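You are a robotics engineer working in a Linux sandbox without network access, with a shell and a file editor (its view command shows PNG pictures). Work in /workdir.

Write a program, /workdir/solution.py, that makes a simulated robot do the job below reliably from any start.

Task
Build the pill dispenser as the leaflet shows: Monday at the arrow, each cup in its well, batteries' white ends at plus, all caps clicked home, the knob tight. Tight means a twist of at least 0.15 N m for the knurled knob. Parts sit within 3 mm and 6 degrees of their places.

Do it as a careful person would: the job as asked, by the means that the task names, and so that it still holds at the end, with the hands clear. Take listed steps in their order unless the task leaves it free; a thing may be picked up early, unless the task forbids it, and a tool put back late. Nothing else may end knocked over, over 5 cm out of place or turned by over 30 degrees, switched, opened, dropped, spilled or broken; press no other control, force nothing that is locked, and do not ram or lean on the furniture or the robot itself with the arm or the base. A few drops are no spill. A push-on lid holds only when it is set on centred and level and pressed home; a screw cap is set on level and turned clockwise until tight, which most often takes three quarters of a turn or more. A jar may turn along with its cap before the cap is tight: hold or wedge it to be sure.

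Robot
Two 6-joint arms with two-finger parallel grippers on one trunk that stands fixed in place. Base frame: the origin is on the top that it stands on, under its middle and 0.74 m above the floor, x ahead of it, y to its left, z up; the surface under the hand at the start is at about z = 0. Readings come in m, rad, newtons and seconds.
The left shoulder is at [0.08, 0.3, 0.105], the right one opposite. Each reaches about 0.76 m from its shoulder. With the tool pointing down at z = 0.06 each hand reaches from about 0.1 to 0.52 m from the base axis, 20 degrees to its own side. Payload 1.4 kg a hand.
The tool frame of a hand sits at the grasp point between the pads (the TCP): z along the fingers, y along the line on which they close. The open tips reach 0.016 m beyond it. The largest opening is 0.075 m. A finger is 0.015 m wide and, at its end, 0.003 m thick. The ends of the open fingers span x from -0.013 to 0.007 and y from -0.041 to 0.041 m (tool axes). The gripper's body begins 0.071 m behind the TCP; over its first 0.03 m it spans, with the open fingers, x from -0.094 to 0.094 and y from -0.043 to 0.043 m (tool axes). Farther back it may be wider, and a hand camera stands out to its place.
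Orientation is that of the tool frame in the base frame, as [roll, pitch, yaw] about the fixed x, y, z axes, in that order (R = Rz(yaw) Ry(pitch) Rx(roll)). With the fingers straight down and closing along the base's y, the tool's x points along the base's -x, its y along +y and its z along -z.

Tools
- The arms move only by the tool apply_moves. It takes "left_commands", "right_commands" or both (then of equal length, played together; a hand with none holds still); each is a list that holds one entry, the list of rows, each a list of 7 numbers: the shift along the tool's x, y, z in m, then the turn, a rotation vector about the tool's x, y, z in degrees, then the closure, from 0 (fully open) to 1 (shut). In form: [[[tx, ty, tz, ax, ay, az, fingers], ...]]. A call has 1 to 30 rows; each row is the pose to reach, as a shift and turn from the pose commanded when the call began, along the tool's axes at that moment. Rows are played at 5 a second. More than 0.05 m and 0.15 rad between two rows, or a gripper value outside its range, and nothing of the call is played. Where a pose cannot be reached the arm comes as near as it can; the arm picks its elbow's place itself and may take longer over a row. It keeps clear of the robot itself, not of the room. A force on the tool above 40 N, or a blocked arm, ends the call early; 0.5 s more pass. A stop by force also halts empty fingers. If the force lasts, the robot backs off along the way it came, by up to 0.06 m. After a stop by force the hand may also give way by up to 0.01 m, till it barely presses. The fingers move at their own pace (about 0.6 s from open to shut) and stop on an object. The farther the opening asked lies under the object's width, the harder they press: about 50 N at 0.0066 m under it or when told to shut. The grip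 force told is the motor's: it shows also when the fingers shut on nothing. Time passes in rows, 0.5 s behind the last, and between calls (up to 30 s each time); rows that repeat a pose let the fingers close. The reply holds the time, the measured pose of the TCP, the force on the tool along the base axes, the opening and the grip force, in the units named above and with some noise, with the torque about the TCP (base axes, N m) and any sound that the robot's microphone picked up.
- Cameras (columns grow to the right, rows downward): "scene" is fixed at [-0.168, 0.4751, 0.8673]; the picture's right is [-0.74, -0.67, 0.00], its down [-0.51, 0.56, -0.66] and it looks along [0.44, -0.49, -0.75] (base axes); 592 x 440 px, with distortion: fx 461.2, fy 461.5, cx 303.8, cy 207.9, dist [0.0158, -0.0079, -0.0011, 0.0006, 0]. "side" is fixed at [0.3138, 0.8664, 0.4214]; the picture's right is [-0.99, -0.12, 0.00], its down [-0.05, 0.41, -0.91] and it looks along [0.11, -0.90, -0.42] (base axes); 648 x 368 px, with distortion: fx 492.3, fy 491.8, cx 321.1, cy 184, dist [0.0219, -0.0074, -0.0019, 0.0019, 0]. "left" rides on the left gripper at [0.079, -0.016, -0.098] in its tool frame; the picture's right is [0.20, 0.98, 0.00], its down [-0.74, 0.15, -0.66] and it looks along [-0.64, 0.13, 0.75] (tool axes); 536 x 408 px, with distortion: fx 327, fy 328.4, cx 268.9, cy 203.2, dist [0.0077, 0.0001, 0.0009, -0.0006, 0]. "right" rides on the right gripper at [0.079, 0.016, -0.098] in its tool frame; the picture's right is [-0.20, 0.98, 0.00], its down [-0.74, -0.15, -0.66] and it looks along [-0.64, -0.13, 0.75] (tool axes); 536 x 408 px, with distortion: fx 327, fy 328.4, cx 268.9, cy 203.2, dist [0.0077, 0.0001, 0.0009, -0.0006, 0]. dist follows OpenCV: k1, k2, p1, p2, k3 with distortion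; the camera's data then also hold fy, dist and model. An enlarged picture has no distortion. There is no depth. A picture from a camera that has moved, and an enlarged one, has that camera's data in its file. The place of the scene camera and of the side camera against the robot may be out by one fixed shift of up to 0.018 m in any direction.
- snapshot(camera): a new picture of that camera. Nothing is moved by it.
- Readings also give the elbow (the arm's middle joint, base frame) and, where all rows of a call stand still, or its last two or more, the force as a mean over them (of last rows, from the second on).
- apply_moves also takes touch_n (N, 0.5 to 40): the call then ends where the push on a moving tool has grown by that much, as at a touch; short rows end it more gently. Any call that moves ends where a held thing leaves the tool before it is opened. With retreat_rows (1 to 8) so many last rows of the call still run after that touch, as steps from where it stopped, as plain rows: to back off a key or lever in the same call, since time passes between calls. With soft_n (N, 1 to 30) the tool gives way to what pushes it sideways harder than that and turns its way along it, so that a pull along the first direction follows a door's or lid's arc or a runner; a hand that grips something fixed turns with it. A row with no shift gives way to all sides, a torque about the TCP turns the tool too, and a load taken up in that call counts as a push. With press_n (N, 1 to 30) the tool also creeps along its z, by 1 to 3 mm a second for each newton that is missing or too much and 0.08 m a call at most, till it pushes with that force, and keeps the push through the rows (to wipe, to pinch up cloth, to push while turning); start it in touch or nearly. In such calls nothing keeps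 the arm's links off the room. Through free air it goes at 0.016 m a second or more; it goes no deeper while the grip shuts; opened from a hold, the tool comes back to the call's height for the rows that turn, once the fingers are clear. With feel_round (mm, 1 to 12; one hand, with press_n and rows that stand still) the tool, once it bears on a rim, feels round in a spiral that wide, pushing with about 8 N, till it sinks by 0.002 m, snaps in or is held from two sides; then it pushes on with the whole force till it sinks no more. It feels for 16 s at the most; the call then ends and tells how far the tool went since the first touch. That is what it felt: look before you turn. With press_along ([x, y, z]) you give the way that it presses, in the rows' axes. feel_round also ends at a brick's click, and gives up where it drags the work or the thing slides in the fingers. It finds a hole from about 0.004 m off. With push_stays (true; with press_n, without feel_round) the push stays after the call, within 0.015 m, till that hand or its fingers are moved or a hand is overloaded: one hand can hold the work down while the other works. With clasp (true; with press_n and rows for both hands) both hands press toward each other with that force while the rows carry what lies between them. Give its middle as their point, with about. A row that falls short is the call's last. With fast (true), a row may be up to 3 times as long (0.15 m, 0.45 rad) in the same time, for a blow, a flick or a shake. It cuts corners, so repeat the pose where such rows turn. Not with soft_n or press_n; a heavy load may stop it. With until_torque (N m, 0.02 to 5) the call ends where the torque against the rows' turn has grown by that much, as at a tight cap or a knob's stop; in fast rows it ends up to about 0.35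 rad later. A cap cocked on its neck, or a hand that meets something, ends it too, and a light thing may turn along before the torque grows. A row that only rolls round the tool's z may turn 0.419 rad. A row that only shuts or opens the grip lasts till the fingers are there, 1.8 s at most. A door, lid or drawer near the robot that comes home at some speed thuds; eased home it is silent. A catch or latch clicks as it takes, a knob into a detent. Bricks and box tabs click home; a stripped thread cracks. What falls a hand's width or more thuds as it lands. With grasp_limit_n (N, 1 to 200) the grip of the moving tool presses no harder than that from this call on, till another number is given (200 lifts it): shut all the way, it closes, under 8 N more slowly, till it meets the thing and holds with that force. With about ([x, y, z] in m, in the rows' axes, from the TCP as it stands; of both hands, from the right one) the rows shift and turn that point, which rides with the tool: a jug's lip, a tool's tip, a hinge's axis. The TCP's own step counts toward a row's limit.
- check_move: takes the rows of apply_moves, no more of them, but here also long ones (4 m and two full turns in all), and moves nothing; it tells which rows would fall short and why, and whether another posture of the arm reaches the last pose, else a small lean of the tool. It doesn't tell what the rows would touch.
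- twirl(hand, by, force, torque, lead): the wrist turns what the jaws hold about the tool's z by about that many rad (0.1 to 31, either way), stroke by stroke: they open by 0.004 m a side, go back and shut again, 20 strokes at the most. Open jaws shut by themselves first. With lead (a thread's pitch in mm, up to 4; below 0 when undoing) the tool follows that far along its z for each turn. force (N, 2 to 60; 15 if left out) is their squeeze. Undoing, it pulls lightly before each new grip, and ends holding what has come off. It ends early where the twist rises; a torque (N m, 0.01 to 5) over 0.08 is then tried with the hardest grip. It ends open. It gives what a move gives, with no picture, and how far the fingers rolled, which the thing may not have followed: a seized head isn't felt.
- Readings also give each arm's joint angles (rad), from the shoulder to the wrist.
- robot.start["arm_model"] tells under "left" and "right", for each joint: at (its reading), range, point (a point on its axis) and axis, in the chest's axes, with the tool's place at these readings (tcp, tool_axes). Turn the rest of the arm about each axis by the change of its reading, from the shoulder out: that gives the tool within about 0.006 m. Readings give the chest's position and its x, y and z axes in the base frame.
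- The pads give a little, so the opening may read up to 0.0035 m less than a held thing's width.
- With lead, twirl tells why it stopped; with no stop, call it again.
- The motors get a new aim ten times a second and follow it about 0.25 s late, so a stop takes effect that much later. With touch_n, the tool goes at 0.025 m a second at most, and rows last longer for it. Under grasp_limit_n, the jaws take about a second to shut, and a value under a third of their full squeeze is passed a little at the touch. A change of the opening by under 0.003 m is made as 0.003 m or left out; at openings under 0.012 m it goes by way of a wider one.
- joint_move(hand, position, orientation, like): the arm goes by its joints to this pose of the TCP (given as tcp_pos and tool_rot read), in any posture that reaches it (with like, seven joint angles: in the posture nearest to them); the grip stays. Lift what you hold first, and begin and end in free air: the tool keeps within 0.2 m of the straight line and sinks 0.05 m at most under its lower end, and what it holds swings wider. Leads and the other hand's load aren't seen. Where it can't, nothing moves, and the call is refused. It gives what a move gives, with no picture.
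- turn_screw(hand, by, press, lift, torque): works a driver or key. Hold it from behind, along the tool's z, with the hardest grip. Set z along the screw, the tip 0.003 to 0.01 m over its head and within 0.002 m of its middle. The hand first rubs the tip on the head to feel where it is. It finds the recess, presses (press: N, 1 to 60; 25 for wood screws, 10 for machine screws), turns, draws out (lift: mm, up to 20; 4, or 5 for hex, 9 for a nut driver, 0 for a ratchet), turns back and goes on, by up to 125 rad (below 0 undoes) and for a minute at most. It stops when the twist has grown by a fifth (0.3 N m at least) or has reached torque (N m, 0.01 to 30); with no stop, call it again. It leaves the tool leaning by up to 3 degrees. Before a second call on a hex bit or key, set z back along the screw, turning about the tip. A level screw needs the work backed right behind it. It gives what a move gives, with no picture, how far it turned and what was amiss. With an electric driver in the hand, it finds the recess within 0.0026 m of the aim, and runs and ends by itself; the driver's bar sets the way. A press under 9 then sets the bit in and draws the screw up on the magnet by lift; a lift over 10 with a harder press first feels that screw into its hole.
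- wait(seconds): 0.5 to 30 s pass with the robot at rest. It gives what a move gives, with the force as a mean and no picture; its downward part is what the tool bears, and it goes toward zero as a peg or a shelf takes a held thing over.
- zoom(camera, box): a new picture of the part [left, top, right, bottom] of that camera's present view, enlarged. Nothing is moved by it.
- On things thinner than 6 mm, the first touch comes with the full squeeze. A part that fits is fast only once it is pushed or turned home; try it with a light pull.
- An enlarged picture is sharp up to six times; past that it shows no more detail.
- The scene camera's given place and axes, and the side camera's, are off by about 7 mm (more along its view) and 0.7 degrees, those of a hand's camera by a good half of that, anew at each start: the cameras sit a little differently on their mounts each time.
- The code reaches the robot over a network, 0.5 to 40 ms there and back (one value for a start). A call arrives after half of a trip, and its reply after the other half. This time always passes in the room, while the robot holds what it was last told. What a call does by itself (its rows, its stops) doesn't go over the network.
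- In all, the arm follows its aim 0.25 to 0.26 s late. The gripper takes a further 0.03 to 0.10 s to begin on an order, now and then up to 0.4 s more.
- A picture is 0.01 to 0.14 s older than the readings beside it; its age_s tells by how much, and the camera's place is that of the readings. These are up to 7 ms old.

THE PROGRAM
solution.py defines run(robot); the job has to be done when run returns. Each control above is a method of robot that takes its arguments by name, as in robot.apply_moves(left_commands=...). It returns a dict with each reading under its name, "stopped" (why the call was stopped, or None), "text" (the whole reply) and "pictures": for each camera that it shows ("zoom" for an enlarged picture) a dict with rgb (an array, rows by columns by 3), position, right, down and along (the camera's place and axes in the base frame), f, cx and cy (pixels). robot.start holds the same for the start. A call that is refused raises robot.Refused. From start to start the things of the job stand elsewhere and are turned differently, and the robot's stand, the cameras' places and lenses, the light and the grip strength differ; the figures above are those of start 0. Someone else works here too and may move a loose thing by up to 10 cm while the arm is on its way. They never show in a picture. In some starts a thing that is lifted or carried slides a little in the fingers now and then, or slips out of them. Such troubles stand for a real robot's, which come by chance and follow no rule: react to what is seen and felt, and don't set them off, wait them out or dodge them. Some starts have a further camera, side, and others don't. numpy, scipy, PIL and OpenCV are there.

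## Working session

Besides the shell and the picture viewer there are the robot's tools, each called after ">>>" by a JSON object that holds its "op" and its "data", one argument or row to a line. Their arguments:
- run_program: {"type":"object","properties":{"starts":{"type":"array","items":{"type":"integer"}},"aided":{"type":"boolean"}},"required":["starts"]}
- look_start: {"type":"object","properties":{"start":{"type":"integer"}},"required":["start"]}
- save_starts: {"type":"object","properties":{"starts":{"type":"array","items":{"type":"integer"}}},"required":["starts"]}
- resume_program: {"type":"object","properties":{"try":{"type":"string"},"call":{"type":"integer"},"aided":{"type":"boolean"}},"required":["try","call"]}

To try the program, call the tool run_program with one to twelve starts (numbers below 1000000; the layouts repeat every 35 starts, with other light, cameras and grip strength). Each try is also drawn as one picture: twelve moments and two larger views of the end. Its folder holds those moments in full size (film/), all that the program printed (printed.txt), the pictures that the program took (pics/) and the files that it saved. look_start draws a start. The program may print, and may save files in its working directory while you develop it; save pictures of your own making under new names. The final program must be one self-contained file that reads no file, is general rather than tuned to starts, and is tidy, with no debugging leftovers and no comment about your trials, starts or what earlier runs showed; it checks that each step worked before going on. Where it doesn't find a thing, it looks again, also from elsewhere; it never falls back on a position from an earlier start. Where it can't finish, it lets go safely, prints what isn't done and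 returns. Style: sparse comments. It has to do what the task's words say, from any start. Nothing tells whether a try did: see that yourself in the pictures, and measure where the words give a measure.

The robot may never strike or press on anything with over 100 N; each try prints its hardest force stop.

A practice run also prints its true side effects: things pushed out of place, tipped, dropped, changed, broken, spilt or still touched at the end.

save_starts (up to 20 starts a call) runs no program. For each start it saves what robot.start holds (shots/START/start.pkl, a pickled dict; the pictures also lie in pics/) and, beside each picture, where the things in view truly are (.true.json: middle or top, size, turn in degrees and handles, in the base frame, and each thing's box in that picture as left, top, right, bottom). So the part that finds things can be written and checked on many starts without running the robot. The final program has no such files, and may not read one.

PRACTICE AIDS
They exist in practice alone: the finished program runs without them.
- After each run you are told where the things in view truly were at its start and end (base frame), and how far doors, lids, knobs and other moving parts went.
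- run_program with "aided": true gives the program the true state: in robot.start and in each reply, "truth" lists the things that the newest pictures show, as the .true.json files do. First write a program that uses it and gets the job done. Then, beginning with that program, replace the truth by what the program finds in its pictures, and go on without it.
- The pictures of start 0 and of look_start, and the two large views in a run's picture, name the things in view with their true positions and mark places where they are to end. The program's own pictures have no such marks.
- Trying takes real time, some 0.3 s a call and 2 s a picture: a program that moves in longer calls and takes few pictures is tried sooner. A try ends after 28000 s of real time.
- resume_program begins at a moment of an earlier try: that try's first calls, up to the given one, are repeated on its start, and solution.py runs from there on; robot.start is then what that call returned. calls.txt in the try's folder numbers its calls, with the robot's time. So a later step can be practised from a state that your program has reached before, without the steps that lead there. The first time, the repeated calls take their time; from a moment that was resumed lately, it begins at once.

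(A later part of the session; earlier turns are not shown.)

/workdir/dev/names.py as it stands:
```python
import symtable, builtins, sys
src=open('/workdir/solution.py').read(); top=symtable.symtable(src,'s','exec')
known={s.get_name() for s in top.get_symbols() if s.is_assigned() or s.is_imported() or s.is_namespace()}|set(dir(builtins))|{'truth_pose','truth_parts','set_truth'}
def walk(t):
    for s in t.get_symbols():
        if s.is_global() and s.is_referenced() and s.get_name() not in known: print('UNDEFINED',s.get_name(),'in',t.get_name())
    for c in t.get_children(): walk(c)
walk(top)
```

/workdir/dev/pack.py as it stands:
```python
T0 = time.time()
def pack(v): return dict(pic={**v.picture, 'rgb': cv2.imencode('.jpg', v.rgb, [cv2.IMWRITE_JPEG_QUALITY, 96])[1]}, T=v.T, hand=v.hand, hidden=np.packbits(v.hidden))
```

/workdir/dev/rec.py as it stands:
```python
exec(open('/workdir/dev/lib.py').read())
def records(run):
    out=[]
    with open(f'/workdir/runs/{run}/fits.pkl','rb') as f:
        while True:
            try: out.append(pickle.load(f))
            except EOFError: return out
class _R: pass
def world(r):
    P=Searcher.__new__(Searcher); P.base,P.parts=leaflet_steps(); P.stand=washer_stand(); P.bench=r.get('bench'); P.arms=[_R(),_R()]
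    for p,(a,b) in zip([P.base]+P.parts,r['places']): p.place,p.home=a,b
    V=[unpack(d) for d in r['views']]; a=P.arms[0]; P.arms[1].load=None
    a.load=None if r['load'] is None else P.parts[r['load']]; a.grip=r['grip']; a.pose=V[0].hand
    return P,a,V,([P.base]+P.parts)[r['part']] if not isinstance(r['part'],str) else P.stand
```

```bash
cd /workdir && cat src/40_vision.py src/50_arm.py
```

```text
# ---------------------------------------------------------------- fitting models to pictures

TONES = np.array([[0.2, 0.2, 0.2], [0.71, -0.71, 0.0], [0.41, 0.41, -0.82]])


def tones(rgb):
    """Log colour, with brightness played down so that shadows matter little."""
    return (np.log(np.asarray(rgb, np.float32) + 22) @ TONES.T).astype(np.float32)


class Camera:
    """A pinhole camera at the pose T."""

    def __init__(self, picture, T):
        self.f, self.centre, self.T = picture['f'], np.array([picture['cx'], picture['cy']]), T
        self.size = np.array(picture['rgb'].shape[1::-1])

    @property
    def eye(self):
        return self.T[:3, 3]

    def depth(self, points):
        return (points - self.eye) @ self.T[:3, 2]

    def pixel(self, points):
        c = (points - self.eye) @ self.T[:3, :3]
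        return self.f * c[..., :2] / np.maximum(c[..., 2:], 1e-3) + self.centre

    def rays(self, pixels):
        xy = (pixels - self.centre) / self.f
        return np.concatenate([xy, np.ones_like(xy[..., :1])], -1) @ self.T[:3, :3].T

    def ground(self, pixels, z=0.0):
        rays = self.rays(pixels)
        return self.eye + rays * ((z - self.eye[2]) / np.minimum(rays[..., 2], -1e-3))[..., None]


def camera_of(picture):
    return frame(np.c_[picture['right'], picture['down'], picture['along']], picture['position'])


class View(Camera):
    """An undistorted picture; `hidden` marks what the robot itself covers in it."""

    def __init__(self, picture, T=None):
        super().__init__(picture, camera_of(picture) if T is None else T)
        self.picture, self.rgb = picture, picture['rgb']
        self.tones = cv2.GaussianBlur(tones(self.rgb), (0, 0), 0.7)
        self.hidden = np.zeros(self.rgb.shape[:2], np.uint8)

    def hide(self, points, margin):
        hull = cv2.convexHull(np.clip(self.pixel(points), -9000, 9000).round().astype(np.int32))
        cv2.fillConvexPoly(self.hidden, hull, 1)
        cv2.polylines(self.hidden, [np.r_[hull, hull[:1]]], True, 1,
                      int(2 * margin * self.f / max(self.depth(points).max(), 0.1)) + 1)

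    def shows(self, pixels, border=3):
        inside = ((pixels >= border) & (pixels <= self.size - 1 - border)).all(-1)
        at = np.clip(pixels, 0, self.size - 1).astype(int)
        return inside & (self.hidden[at[..., 1], at[..., 0]] == 0)

    def sample(self, image, pixels):
        pixels = np.asarray(pixels, np.float32)
        return cv2.remap(image, pixels[..., 0], pixels[..., 1], cv2.INTER_LINEAR, borderMode=cv2.BORDER_REPLICATE)


def cast(scene, eye, rays):
    """Depth, number of the solid and shaded colour that each ray meets first."""
    depth, which = np.full(len(rays), np.inf), np.full(len(rays), -1)
    colour = np.tile(np.array(WOOD, float), (len(rays), 1))
    heading = unit(rays)
    for k, solid in enumerate(scene):
        T = solid.T
        middle = T[:3, 3] + T[:3, 2] * solid.z.mean() - eye
        bound = solid.reach ** 2 + np.ptp(solid.z) ** 2 / 4
        near = np.flatnonzero(middle @ middle - (heading @ middle) ** 2 < bound)
        if len(near) and solid.colour is not None:
            t, end = solid.hit((eye - T[:3, 3]) @ T[:3, :3], rays[near] @ T[:3, :3])
            first = t < depth[near]
            near, upright = near[first], abs(T[2, 2]) > 0.7
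            depth[near], which[near] = t[first], k
            colour[near] = solid.colour * np.where(end[first] == upright, 1.0, 0.62)[:, None]
    return depth, which, colour


class Edges:
    """The visible edge points of a model at a pose, each with the colour step expected across it."""

    def __init__(self, view, solids, T, around=(), spacing=6.0, border=3):
        scene = placed(solids, T)
        pieces, owner = [np.zeros((3, 0, 3))], []
        for k, solid in enumerate(scene):
            S = solid.T
            distance = view.depth(S[:3, 3] + S[:3, 2] * solid.z.mean())
            if solid.edges and distance > 0.03:
                rims = solid.rims(apply(inv(S), view.eye), spacing * distance / view.f) @ S[:3, :3].T
                rims[:2] += S[:3, 3]
                pieces.append(rims)
                owner += [k] * rims.shape[1]
        sharp, points, along = np.concatenate(pieces, 1)
        pixels = view.pixel(points)
        index = np.flatnonzero(view.shows(pixels, border) & (view.depth(points) > 0.03))
        sharp, owner, pixels = sharp[index], np.array(owner, int)[index], pixels[index]
        normals = unit(view.pixel(points[index] + along[index] * 1e-4) - pixels)[:, ::-1] * [1, -1]
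        distance = view.depth(sharp)
        aside = normals * (0.2 * MM * view.f / distance)[:, None]
        rays = view.rays(np.r_[view.pixel(sharp) + aside, view.pixel(sharp) - aside])
        depth, which, colour = (np.stack(np.split(a, 2)) for a in cast(scene + list(around), view.eye, rays))
        step = tones(colour[0]) - tones(colour[1])
        curve = np.sqrt(0.5 * MM * np.array([solid.radius for solid in solids]))[owner]
        free = depth > distance - 1.5 * MM - curve * (which == owner)
        keep = (which == owner).any(0) & free.all(0) & (norm(step) > 0.12)
        self.local, self.pixels, self.normals = apply(inv(T), points[index[keep]]), pixels[keep], normals[keep]
        self.contrast, self.tint = norm(step[keep]), unit(step[keep])
        self.view = view

    def __len__(self):
        return len(self.local)

    def measure(self, reach):
        """Offsets (px) and strengths (0 to 1) of the likeliest edges along each normal."""
        view, steps = self.view, np.arange(-reach - 2, reach + 3)
        line = self.pixels[:, None] + steps[None, :, None] * self.normals[:, None]
        along = self.normals[:, None, ::-1] * [1.5, -1.5]
        profile = sum(view.sample(view.tones, line + k * along) for k in (-1.5, -0.5, 0.5, 1.5)) / 4
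        change = profile[:, 2:] - profile[:, :-2]
        size = norm(change)
        agree = np.clip((change * self.tint[:, None]).sum(2) / (size + 1e-6), 0, 1)[:, 1:-1]
        before, here, after = size[:, :-2], size[:, 1:-1], size[:, 2:]
        peak = (here > before) & (here >= after) & view.shows(line[:, 2:-2], 1)
        light = 1 - 22 * np.exp(-profile[:, 2:-2, 0] / 0.6)
        clear = (here / (0.13 * self.contrast[:, None] * light ** 2 + 0.04)) ** 4
        strength = clear / (1 + clear) * (0.15 + 0.85 * agree ** 1.5) * peak
        offset = steps[2:-2] + np.clip(0.5 * (before - after) / np.minimum(before - 2 * here + after, -1e-6), -1, 1)
        best = np.argsort(-strength, 1)[:, :4]
        self.offsets, self.strengths = np.take_along_axis(offset, best, 1), np.take_along_axis(strength, best, 1)

    def misses(self, T, blur):
        """At pose T: how far the picture's edges lie off (px), how much each counts, and the slopes by a step of T."""
        view, points = self.view, apply(T, self.local)
        moved = ((view.pixel(points) - self.pixels) * self.normals).sum(1)
        off = self.offsets - moved[:, None]
        weight = self.strengths * np.exp(-0.5 * (off / blur) ** 2)
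        total = weight.sum(1)
        c = (points - view.eye) @ view.T[:3, :3]
        slope = np.c_[self.normals, -(self.normals * c[:, :2]).sum(1) / c[:, 2]] * view.f / c[:, 2:] @ view.T[:3, :3].T
        return ((weight * off).sum(1) / (total + 1e-9), np.minimum(total, 1),
                np.c_[slope, np.cross(points - T[:3, 3], slope)])


class Fit:
    """A model's pose as fitted to one or more views; `doubt` is the covariance of the guess."""

    def __init__(self, views, solids, guess, doubt, around=(), reach=8, start=None):
        prior = np.linalg.inv(doubt)
        T = guess if start is None else start
        self.T, self.score, self.count, self.doubt, self.edges = T, 0.0, 0, doubt, []
        for blurs in ((reach * 0.7, reach * 0.5, reach * 0.35, reach * 0.25), (2.0, 1.6, 1.2, 1.0, 0.9, 0.9)):
            edges = [e for e in (Edges(view, solids, T, around) for view in views) if len(e)]
            if sum(map(len, edges)) < 6:
                return
            for e in edges:
                e.measure(int(np.ceil(blurs[0] * 1.5)) + 1)
            for blur in blurs:
                for _ in range(2):
                    miss, weight, slope = map(np.concatenate, zip(*(e.misses(T, max(blur, 1.0)) for e in edges)))
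                    scaled = slope.T * weight / (4 + blur ** 2)
                    info = scaled @ slope + prior
                    T = nudged(T, np.linalg.solve(info, scaled @ miss + prior @ between(T, guess)))
        self.T, self.doubt, self.edges = T, np.linalg.inv(info), edges
        weight = np.concatenate([e.misses(T, 1.5)[1] for e in edges])
        self.score, self.count = weight.mean(), len(weight)


def slide(view, solids, poses, reach, around=(), keep=1):
    """Slides each pose across the picture by up to `reach` (m); returns the best as (score, pose)."""
    middle = poses[0][:3, 3] + poses[0][:3, 2] * solids[0].z[1]
    scale = view.f / max(view.depth(middle), 0.05)
    shrink = int(np.clip(max(scale * 1.2 * MM, scale * reach / 36), 1, 8) + 0.5)
    n = int(np.ceil(scale * reach / shrink))
    height, width = view.size[::-1] // shrink
    small = cv2.resize(view.tones[:height * shrink, :width * shrink], (width, height), interpolation=cv2.INTER_AREA)
    small = cv2.GaussianBlur(small, (0, 0), 0.8)
    rise = np.concatenate([cv2.Sobel(small, -1, 1, 0, scale=0.25), cv2.Sobel(small, -1, 0, 1, scale=0.25)], 2)
    rise[view.hidden[:height * shrink:shrink, :width * shrink:shrink] > 0] = 0
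    rise = np.pad(rise, ((n + 1, n + 1), (n + 1, n + 1), (0, 0)))
    busy = 1 / (np.sqrt((rise ** 2).sum(2)) + 1e-4)
    far = np.hypot(*np.mgrid[-n:n + 1, -n:n + 1]) / (n + 1)
    results = []
    for T in poses:
        edges = Edges(view, solids, T, around, spacing=max(4.0, 2.5 * shrink))
        if len(edges) < 6:
            continue
        chosen = np.unique(np.linspace(0, len(edges) - 1, 160).astype(int))
        votes = np.zeros((2 * n + 1, 2 * n + 1), np.float32)
        filters = (edges.normals[:, :, None] * edges.tint[:, None]).reshape(-1, 6).astype(np.float32)
        for k in chosen:
            u, v = np.round((edges.pixels[k] + 0.5) / shrink + 0.5).astype(int)
            window = np.s_[v:v + 2 * n + 1, u:u + 2 * n + 1]
            along = np.maximum(rise[window] @ filters[k], 0)
            votes += np.minimum(along / (0.3 * edges.contrast[k]), 1) * (along * busy[window]) ** 2
        votes *= (1 - 0.15 * far ** 2) / len(chosen)
        v, u = np.unravel_index(votes.argmax(), votes.shape)
        centre = apply(T, edges.local).mean(0)
        target = view.ground(view.pixel(centre) + (np.array([u, v]) - n) * shrink, centre[2])
        results.append((float(votes.max()), shift(*(target - centre)) @ T))
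    return sorted(results, key=lambda r: -r[0])[:keep]


def likeness(view, points, colour):
    """How near the picture's colour at these points is to that colour, from 0 to 1."""
    off = (view.sample(view.tones, view.pixel(points)) - tones(colour)) * [0.5, 1, 1]
    return np.exp(-(off ** 2).sum(-1) / 0.3 ** 2)


def colour_match(view, part, T):
    """How well the hue and the mottle of a part's patch are borne out, from 0 to 1."""
    colour, radius, middle = part.patch
    points = apply(T, middle + rz(np.arange(60) * 2.4)[:, :, 0] * np.linspace(0.1, 0.7, 60)[:, None] * radius)
    seen, wanted = view.sample(view.tones, view.pixel(points)[None])[0, :, 1:] @ [1, 1j], tones(colour)[1:] @ [1, 1j]
    if part.mottle is None:
        return np.exp(-(max(abs(seen - wanted).mean() - 0.17, 0) / 0.15) ** 2) if part.radius < 0.06 else 1.0
    strongest = seen[np.argsort(-abs(seen - 0.2 - 0.4j))[:24]].mean()
    uneven = max(abs(seen.std() / abs(strongest) - part.mottle) - 0.06, 0)
    return np.exp(-(np.angle(strongest / wanted) / (16 * DEG)) ** 2 - (uneven / 0.15) ** 2)


def patches(view, patch, level):
    """The places over that level where the picture shows a patch of that colour and size, the likeliest first."""
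    colour, radius, middle = patch
    step = radius / 4
    grid = vector(*np.meshgrid(np.arange(-0.08, 0.72, step), np.arange(-0.96, 0.96, step)), level + middle[2])
    away = view.eye - grid
    seen = view.shows(view.pixel(grid)) & (view.depth(grid) > 0.05) & (away[..., 2] > 0.45 * norm(away))
    like, ring = likeness(view, grid, colour) * seen, np.hypot(*np.mgrid[-7:8, -7:8])
    inner, outer = (cv2.filter2D(like, -1, mask / mask.sum()) for mask in (ring <= 3.7, abs(ring - 6.2) < 1))
    contrast = inner - outer
    peak = (contrast > 0.12) & (contrast == cv2.dilate(contrast, np.ones((9, 9))))
    return grid[peak][np.argsort(-contrast[peak])[:12]]


# ---------------------------------------------------------------- the arms

FLIP = np.diag([-1.0, 1.0, -1.0])
WRIST = np.array([0.044, 0.0, 0.1663])
LOW = np.array([-2.583, -1.535, 0.58, -1.535, 0.6, -2.059])
HIGH = np.array([3.019, 2.059, 3.0, 1.535, 2.55, 2.059])
UPPER, FORE, FORE_UP, LINK = 0.264, np.hypot(0.245, 0.06), np.arctan2(0.06, 0.245), 0.074
OPEN = 0.075
STIFFNESS = np.array([80, 80, 80, 10, 10, 10])  # of the joints, in N m per rad

# Joint offsets, the sag of two wrist joints, a shift of the whole arm and a last tweak of the camera's mount
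USUAL = np.r_[np.zeros(6), -5.2 * DEG, -10 * DEG, np.zeros(9)]
SPREAD = np.r_[np.array([0.8, 0.6, 0.6, 3.5, 3, 2, 1.2, 2.5]) * DEG, [25 * MM] * 3, [0.4 * MM] * 3, [0.35 * DEG] * 3]

# Balls (x, y, z, radius) round one finger, y from its pad, and round the rest of the hand
FINGER = np.array([(1, 2, 12, 5), (-4, 2, 8, 5), (2, 2.5, 4, 6), (-10, 2.5, -2, 7), (1, 3, -8, 8), (-21, 4, -15, 9),
                   (0, 6, -26, 11), (-35, 7, -28, 13), (-58, 9, -42, 16), (-85, 9, -51, 16), (-28, 9, -48, 16),
                   (0, 9, -48, 16)]) * MM
PALM = np.array([(x, y, -72, 26) for x in (-80, -44, -6) for y in (-26, 26)]
                + [(-44, 0, -105, 42), (-44, 0, -145, 46), (84, -14, -108, 31), (35, -7, -112, 24)]) * MM
BULK = np.r_[7:12, 19:24 + len(PALM)]  # those of a hand's balls that have no business near the table
FINGER_HULL = np.array([(x, y, z) for xs, ys, z in (((-7, 5), (-0.5, 4), 17), ((-31, 9), (-0.5, 10), -20),
                                                    ((-100, 14), (-0.5, 24), -55)) for x in xs for y in ys]) * MM


def tool(p, yaw=0.0, tilt=0.0):
    """The tool at p, pointing down but for a tilt toward the heading `yaw`."""
    return frame(rz(yaw) @ ry(-np.asarray(tilt, float)) @ FLIP, p)


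def skeleton(side, q):
    """The places of the shoulder, the elbow, the forearm's two ends and the wrist, and the tool's pose."""
    q = np.moveaxis(q, -1, 0)
    slope, pitch = q[1] + q[2] - np.pi / 2, q[1] + q[2] + q[3] - np.pi
    r = np.cumsum(vector(0.02, UPPER * np.sin(q[1]), 0.06 * np.sin(slope), 0.245 * np.cos(slope), -LINK * np.sin(pitch)), -1)
    z = np.cumsum(vector(0.105, UPPER * np.cos(q[1]), 0.06 * np.cos(slope), -0.245 * np.sin(slope), -LINK * np.cos(pitch)), -1)
    heading = -side * q[0]
    joints = vector(0.06 + r * np.cos(heading)[..., None], 0.3 * side + r * np.sin(heading)[..., None], z)
    R = rz(heading) @ ry(pitch) @ rx(side * (q[4] - np.pi / 2)) @ rz(side * q[5]) @ FLIP
    return joints, frame(R, joints[..., 4, :] + R @ WRIST)


def solve(side, T):
    """The joint angles for a pose of the tool; nan where it is too far."""
    x, y, z = np.moveaxis(apply(T, -WRIST) - [0.06, 0.3 * side, 0.105], -1, 0)
    heading = np.arctan2(y, x)
    M = rz(-heading) @ T[..., :3, :3] @ FLIP
    pitch, lean = np.arctan2(M[..., 0, 2], M[..., 2, 2]), -np.arcsin(np.clip(M[..., 1, 2], -1, 1))
    r, z = np.hypot(x, y) - 0.02 + LINK * np.sin(pitch), z + LINK * np.cos(pitch)
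    with np.errstate(invalid='ignore'):
        bend = np.arccos((r * r + z * z - UPPER ** 2 - FORE ** 2) / (2 * UPPER * FORE))
    shoulder = np.arctan2(r, z) - np.arctan2(FORE * np.sin(bend), UPPER + FORE * np.cos(bend))
    return vector(-side * heading, shoulder, bend + FORE_UP, pitch + np.pi - shoulder - bend - FORE_UP,
                  np.pi / 2 + side * lean, side * np.arctan2(M[..., 1, 0], M[..., 1, 1]))


class Arm:
    """One arm with its camera. Joint angles are always as read; poses are true ones, as far as `bias` knows them."""

    def __init__(self, robot, hand):
        self.robot, self.hand, self.side = robot, hand, 1 if hand == 'left' else -1
        self.foot = np.array([0.06, 0.3 * self.side, 0.0])
        self.bias, self.closure = USUAL.copy(), 0.0
        self.load = self.grip = self.choice = None
        self.finger_views, self.clicks, self.stopped, self.cut_short = [], 0, False, False
        self.shunned = []  # (pose of the tool, cost) where it was refused or had no luck
        self.lag = np.array([[3, 9, 7, 5, 3, 4], [2, 7, 7, 6, 2, 2]]) * 0.001
        self.take(robot.start)
        self.command = self.reading
        self.lens = robot.start['pictures'].get(hand) or robot.snapshot(camera=hand)['pictures'][hand]
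        self.nominal_mount = self.finger_mount = inv(self.reading) @ camera_of(self.lens)
        self.bias[8:11] -= self.drift(self.bias)

    def take(self, reply):
        R = Rotation.from_euler('xyz', reply[self.hand + '_tool_rot']).as_matrix()
        self.reading = frame(R, reply[self.hand + '_tcp_pos'])
        self.q, self.gap = solve(self.side, self.reading), reply[self.hand + '_finger_gap']

    def bend(self, q, bias):
        """By how much the true joint angles differ from those read."""
        joints, T = skeleton(self.side, q)
        heading, pitch = -self.side * q[..., 0], q[..., 1:4].sum(-1) - np.pi
        weight = apply(T, np.array([-0.03, 0, -0.11]))
        axes = rz(heading)[..., 1], self.side * (rz(heading) @ ry(pitch))[..., 0]
        levers = weight + 0.44 * joints[..., 4, :] - 1.44 * joints[..., 3, :], weight - joints[..., 4, :]
        sag = [np.cross(axis, lever)[..., 2] for axis, lever in zip(axes, levers)]
        return bias[:6] + vector(0, 0, 0, bias[6] * sag[0], bias[7] * sag[1], 0)

    def pose_at(self, q, bias=None):
        bias = self.bias if bias is None else bias
        return shift(*bias[8:11]) @ skeleton(self.side, q + self.bend(q, bias))[1]

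    def drift(self, bias):
        """The error of the TCP's reading straight ahead of the arm, where it is known to be small."""
        ahead = tool(self.foot + [0.336, 0, 0.12])
        return (self.pose_at(solve(self.side, ahead), bias) - ahead)[:3, 3]

    def joints_for(self, T):
        q = solve(self.side, shift(*-self.bias[8:11]) @ T)
        return q - self.bend(q - self.bias[:6], self.bias)

    def room(self, q):
        """How far the joints are from their ends."""
        both = np.stack([q, q + self.bias[:6]])
        return np.nan_to_num(np.minimum(both - LOW, HIGH - both).min((0, -1)), nan=-1)

    def reluctance(self, T):
        """The cost of coming back to about where it went wrong before."""
        return sum(np.where((norm((T - bad)[..., :3, 3]) < 0.015) & (norm(norm((T - bad)[..., :3, :3])) < 0.3), cost, 0)
                   for bad, cost in self.shunned)

    def heading(self, p):
        return np.arctan2(p[..., 1] - self.foot[1], p[..., 0] - self.foot[0])

    @property
    def pose(self):
        return self.pose_at(self.q)

    def mount(self, bias=None):
        return nudged(np.eye(4), (self.bias if bias is None else bias)[11:]) @ self.finger_mount

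    def find_fingers(self, picture):
        """Learns where the camera sits on the hand from the open fingers in its pictures."""
        self.finger_views.append(View(picture, self.nominal_mount))
        fingers, doubt = finger_model(self.gap), leeway(np.eye(4), self.nominal_mount, [3] * 3, [0.3] * 3)
        fit = Fit(self.finger_views, fingers, np.eye(4), doubt, reach=24)
        fit = Fit(self.finger_views, fingers, np.eye(4), doubt, reach=8, start=fit.T)
        self.finger_mount = inv(fit.T) @ self.nominal_mount

    def balls(self, q, gap, load=None):
        """Centres and radii of balls round the fingers, the rest of the hand, the arm and the load's balls."""
        joints, T = skeleton(self.side, q + self.bend(q, self.bias))
        finger = FINGER + [0, gap / 2, 0, 0]
        hand = np.concatenate([finger, finger * [1, -1, 1, 1], PALM * [1, self.side, 1, 1]] + ([] if load is None else [load]))
        steps = np.array([0.4, 0.7, 1, 2, 2.25, 2.5, 2.75, 3, 4])
        links = np.maximum(1 - abs(steps[:, None] - np.arange(5)), 0) @ joints
        radii = np.array([42, 42, 56, 50, 42, 40, 42, 52, 56]) * MM
        return np.concatenate([apply(T, hand[:, :3]), links], -2) + self.bias[8:11], np.r_[hand[:, 3], radii]

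    def commands(self, path, closure):
        steps = between(np.eye(4), inv(self.command) @ skeleton(self.side, path)[1])
        for before, turn in zip(steps[:, 3:], steps[1:, 3:]):
            if norm(turn - before) > np.pi:  # past half a turn: go on the same way round
                turn -= 2 * np.pi * unit(turn)
        return {self.hand + '_commands': [np.c_[steps[:, :3], steps[:, 3:] / DEG, np.full(len(steps), closure)].tolist()]}

    def refusals(self, path, gap=None):
        """The numbers of the rows, of 30 at most, that the robot would not reach."""
        reply = self.robot.check_move(**self.commands(path, self.closure if gap is None else 1 - gap / OPEN))
        listed = re.search(r'fall short: row ([\d, ]+)', reply['text'])
        return [int(row) - 1 for row in re.findall(r'\d+', listed[1])] if listed else []

    def play(self, path, gap=None, **options):
        """Runs through rows of joint angles, up to the last that is in reach."""
        if gap is not None:
            self.closure = float(np.clip(1 - gap / OPEN, 0, 1))
        for batch in np.split(np.asarray(path), range(30, len(path), 30)):
            refused = self.refusals(batch) if abs(batch - self.aim).max() > 1e-6 else []
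            count = max(set(range(-1, len(batch))) - set(refused)) + 1
            whole, batch = count == len(batch), batch[:count] if count else self.aim[None]
            reply = self.robot.apply_moves(**self.commands(batch, self.closure), **options)
            self.take(reply)
            self.clicks += any(sound in reply['text'].partition('heard')[2] for sound in ('snap', 'click'))
            self.stopped, self.cut_short = bool(reply['stopped']), bool(reply['stopped']) or not whole
            self.command = self.reading if self.stopped else skeleton(self.side, batch[-1])[1]
            if self.load and not self.load.home and self.gap < self.load.width - 6 * MM:
                part, self.load = self.load, None
                part.place = levelled(self.pose @ self.grip)
                raise Lost(part)
            if self.cut_short:
                break

    @property
    def aim(self):
        return solve(self.side, self.command)

    def rows_to(self, goal, start=None, step=0.042):
        """Rows along a straight line in joint space, none longer than a row may be."""
        start = self.aim if start is None else start
        fine = skeleton(self.side, np.linspace(start, goal, 25))[1]
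        moves = between(fine[:-1], fine[1:])
        count = int(24 * max(norm(moves[:, :3]).max() / step, norm(moves[:, 3:]).max() / 0.135)) + 1
        return np.linspace(start, goal, count + 1)[1:]

    def follow(self, poses, free=False, force=0.0, **options):
        """Runs through true poses, each joint's aim led by as much as its friction makes it trail."""
        path = self.joints_for(np.asarray(poses))
        if not (path[:, 2] > FORE_UP + 0.1).all():
            raise NoWay('out of reach')
        way = np.clip(np.diff(path, axis=0, prepend=[self.q]) / 0.001, -1, 1)
        which = (way > 0).astype(int), np.arange(6)
        aims = path + way * self.lag[which] + self.give(path, force)
        self.play(np.concatenate([self.rows_to(aim, before) for aim, before in zip(aims, [self.aim, *aims])]), **options)
        if free and not self.cut_short:
            last = which[0][-1], which[1]
            self.lag[last] = np.clip(self.lag[last] + 0.5 * way[-1] * (path[-1] - self.q), -0.003, 0.018)

    def glide(self, T, step=0.015, **options):
        """Moves the tool straight to T; returns by how much the pads are short of it."""
        move = between(self.pose, T)
        count = int(max(norm(move[:3]) / step, norm(move[3:]) / 0.1)) + 1
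        self.follow(nudged(self.pose, np.arange(1, count + 1)[:, None] / count * move), **options)
        return apply(T, PINCH) - apply(self.pose, PINCH)

    def give(self, q, force):
        """How far the soft joints must be aimed past q for the pads to push straight down with that force."""
        height = lambda q: apply(skeleton(self.side, q)[1], PINCH)[..., 2]
        return -force * (height(q[..., None, :] + 1e-4 * np.eye(6)) - height(q)[..., None]) / 1e-4 / STIFFNESS

    def push(self, force):
        """Presses straight down from where the tool is, and eases off again."""
        start, give = self.q, self.give(self.q, force)
        give += np.clip(give / 0.01, -1, 1) * self.lag.mean(0)
        self.play(start + give * np.minimum(np.linspace(0.2, 1.3, 7), 1)[:, None])
        self.play(np.linspace(self.aim, self.q, 4)[1:])

    def set_gap(self, gap, **options):
        self.play([self.aim], gap, **options)

    def view(self, points=None):
        """A picture from the hand's camera, enlarged to just hold these points."""
        size = np.array(self.lens['rgb'].shape[1::-1])
        low, high = np.zeros(2), size
        if points is not None:
            pixels = np.clip(Camera(self.lens, self.pose @ self.mount()).pixel(points), 0, size)
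            span = size * np.clip((np.ptp(pixels, axis=0) / size).max(), 0.25, 1)
            low = np.clip((pixels.min(0) + pixels.max(0) - span) / 2, 0, size - span)
            high = low + span
        corners = np.r_[low, high].round().astype(int).tolist()
        return self.view_of(self.robot.zoom(camera=self.hand, box=corners)['pictures']['zoom'])

    def view_of(self, picture):
        self.reading = camera_of(picture) @ inv(self.nominal_mount)
        self.q = solve(self.side, self.reading)
        view = View(picture, self.pose @ self.mount())
        view.q, view.hand = self.q, self.pose
        for s, part in itertools.product((-1, 1), (np.s_[:8], np.s_[4:])):
            view.hide(apply(self.pose, (FINGER_HULL[part] + [0, self.gap / 2, 0]) * [1, s, 1]), 1.2 * MM)
        view.hide(apply(self.pose, np.array(list(itertools.product((-95, 8), (-70, 70), (-54, -75)))) * MM), 1.2 * MM)
        return view
```

```bash
cd /workdir && export OMP_NUM_THREADS=1 OPENBLAS_NUM_THREADS=1; ls dev; ls runs | tail -20; cat dev/replay.py; cat dev/build.sh; cat dev/inject_plan.txt; df -h /workdir | tail -1
```

```text
Pbase.pkl
armerr.pkl
ba0.py
base0.py
basemodel.py
baseviews.pkl
benches.pkl
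benches.py
build.sh
cases.pkl
cfg.py
e1.py
e2.py
e3.py
e4.py
fake.py
hooks.py
inject.py
inject_plan.txt
k0.py
lay.py
lib.py
map.py
mont.py
names.py
pack.py
plan_test.py
rec.py
replay.py
selfdata.pkl
slides.py
src_old
stat.py
sub.py
t.py
t1.py
t10.py
t11.py
t12.py
t13.py
t14.py
t15.py
t2.py
t3.py
t4.py
t5.py
t6.py
t7.py
t8.py
t9.py
trace.py
truthmap.py
tune.py
util.py
vdata.py
why.sh
x1.py
x10.py
x11.py
x12.py
x13.py
x14.py
x2.py
x3.py
x4.py
x5.py
x6.py
x7.py
x8.py
x9.py
031_start41
031_start42
031_start44
031_start46
031_start48
031_start50
031_start52
031_start53
032_start38
032_start43
032_start60
032_start67
032_start71
032_start75
032_start77
032_start79
032_start81
032_start83
032_start87
032_start88
"""Replays the chain of fits of recorded episodes with the present models."""
exec(open('/workdir/dev/rec.py').read())
exec(open('/workdir/dev/pack.py').read()) if 'unpack' not in globals() else None
def episodes(prefixes):
    out=[]
    for d in sorted(sum([glob.glob('/workdir/runs/%s_*'%p) for p in prefixes],[])):
        if not os.path.exists(d+'/fits.pkl'): continue
        R=records(os.path.basename(d))
        for i,r in enumerate(R):
            if r['kind']=='refit' and r['args'][1]==6 and len(r['views'])==1 and i+6<len(R):
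                e=R[i:i+7]
                if [x['kind'] for x in e]==['refit']*3+['grip','refit']*2 and e[1]['args'][1]==2.1 and e[2]['args'][1]==0.3 and (e[2]['part']==15 or e[6]['rel'] is not None and e[4]['rel'] is not None):
                    out.append((os.path.basename(d),e))
    return out
def setup(r):
    P,a,V,part=world(r); P.washer=P.parts[13]; P.cover=P.parts[12]; P.knob=P.parts[14]; P.stand.place=r['stand']
    if not r['off_stand']: P.washer.carrier=P.stand
    return P,a,V,part
def replay(e,tweak=None,show=None):
    def S(r):
        x=setup(r)
        if tweak: tweak(x[0])
        return x
    P,a,V,thing=S(e[0]); f1=P.refit(a,V,thing,*e[0]['args'])
    P,a,V2,thing=S(e[1]); g=levelled(f1.T,f1.T[2,3]); f2=P.refit(a,V2,thing,g,*e[1]['args'][1:])
    P,a,V3,part=S(e[2]); pose=levelled(f2.T,f2.T[2,3])@(shift(z=STAND) if thing.name=='washer stand' else np.eye(4)); v=V3[0]
    pose=shift(*-(inv(v.hand)@pose)[1,3]*v.hand[:3,1])@pose
    f3=P.refit(a,V3,part,pose,*e[2]['args'][1:]); grip=inv(v.hand)@f3.T; errs=[]; scores=[f1.score,f2.score,f3.score]; ims=[(V[0],f1),(V2[0],f2),(v,f3)]
    for g,b in (e[3:5],e[5:7]):
        P,a,V,part=S(g); a.grip=grip; f=P.refit_grip(a,V[0],0.4,0.5); P.sight_grip(a,V[0]); grip=a.grip; scores.append(f.score); ims.append((V[0],f))
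        P,a,V,host=S(b); a.grip=grip; h=P.refit(a,V,host,*b['args']); scores.append(h.score); ims.append((V[-1],h))
        seen=V[-1].hand@grip; true=h.T@b['rel']; d=(seen-true)[:3,3]; ray=unit(seen[:3,3]-V[-1].eye); fw=unit(ray*[1,1,0])
        errs.append([d@fw,d@np.cross(UP,fw),d[2]])
    if show: return ims
    return np.r_[f1.T[2,3],f2.T[2,3],np.ravel(errs)]/MM,np.array(scores)
def kind(e):
    k=e[2]['part']; return {1:'battery',2:'battery',3:'lens',4:'hatch',5:'wheel',13:'cover',14:'washer',15:'knob',16:'lid'}.get(k,'cup')
def table(E,tweak=None,each=False):
    r=[replay(e,tweak) for _,e in E]; X=np.array([x for x,_ in r]); Sc=np.array([s for _,s in r])
    if each:
        for (n,e),x,s in zip(E,X,Sc): print('   ',n,e[0]['n'],x.round(1),s.round(2))
    return X,Sc
if __name__=='__main__':
    E=episodes(sys.argv[1].split(','))
    for k in sys.argv[2].split(','):
        X,Sc=table([x for x in E if kind(x[1])==k][:40],each=len(sys.argv)>3)
        print('%-8s n%d z1 z2 | fwd side z | fwd side z'%(k,len(X)),X.mean(0).round(1),'sd',X.std(0).round(1),Sc.mean(0).round(2),flush=True)
#!/bin/bash
cd /workdir; (for f in src/*.py; do cat $f; done; for f in "$@"; do cat dev/$f.py; done) > solution.py; python -c "compile(open('/workdir/solution.py').read(),'s','exec')"
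python /workdir/dev/names.py
{81: ([2, 12, 13, 14, 15], {}),
 38: ([12, 13], {13: 'regrip'}),
 75: ([12, 13], {13: (40, 20, 0)}),
 77: ([12, 13, 15], {13: (0, 0, 0), 15: (30, 50, 8)}),
 83: ([12, 13, 14], {14: (20, 45, 0)}),
 87: ([12, 13, 15], {15: (0, 0, 0)}),
 88: ([12, 13], {12: (0, 0, 0)}),
 71: ([0, 1, 12, 13], {0: (0, 0, 0)}),
 60: ([0, 2], {0: (70, -30, 0), 2: (0, 0, 0)}),
 67: ([4, 5, 6], {4: (0, 0, 0), 5: (0, 0, 0), 6: 'here'}),
 79: ([3, 12, 13], {3: (0, 0, 0), 13: 'here'}),
 43: ([12, 13, 14], {13: 'regrip', 14: (0, 0, 0)})}
/dev/vda        252G  5.4G   76G   7% /
```

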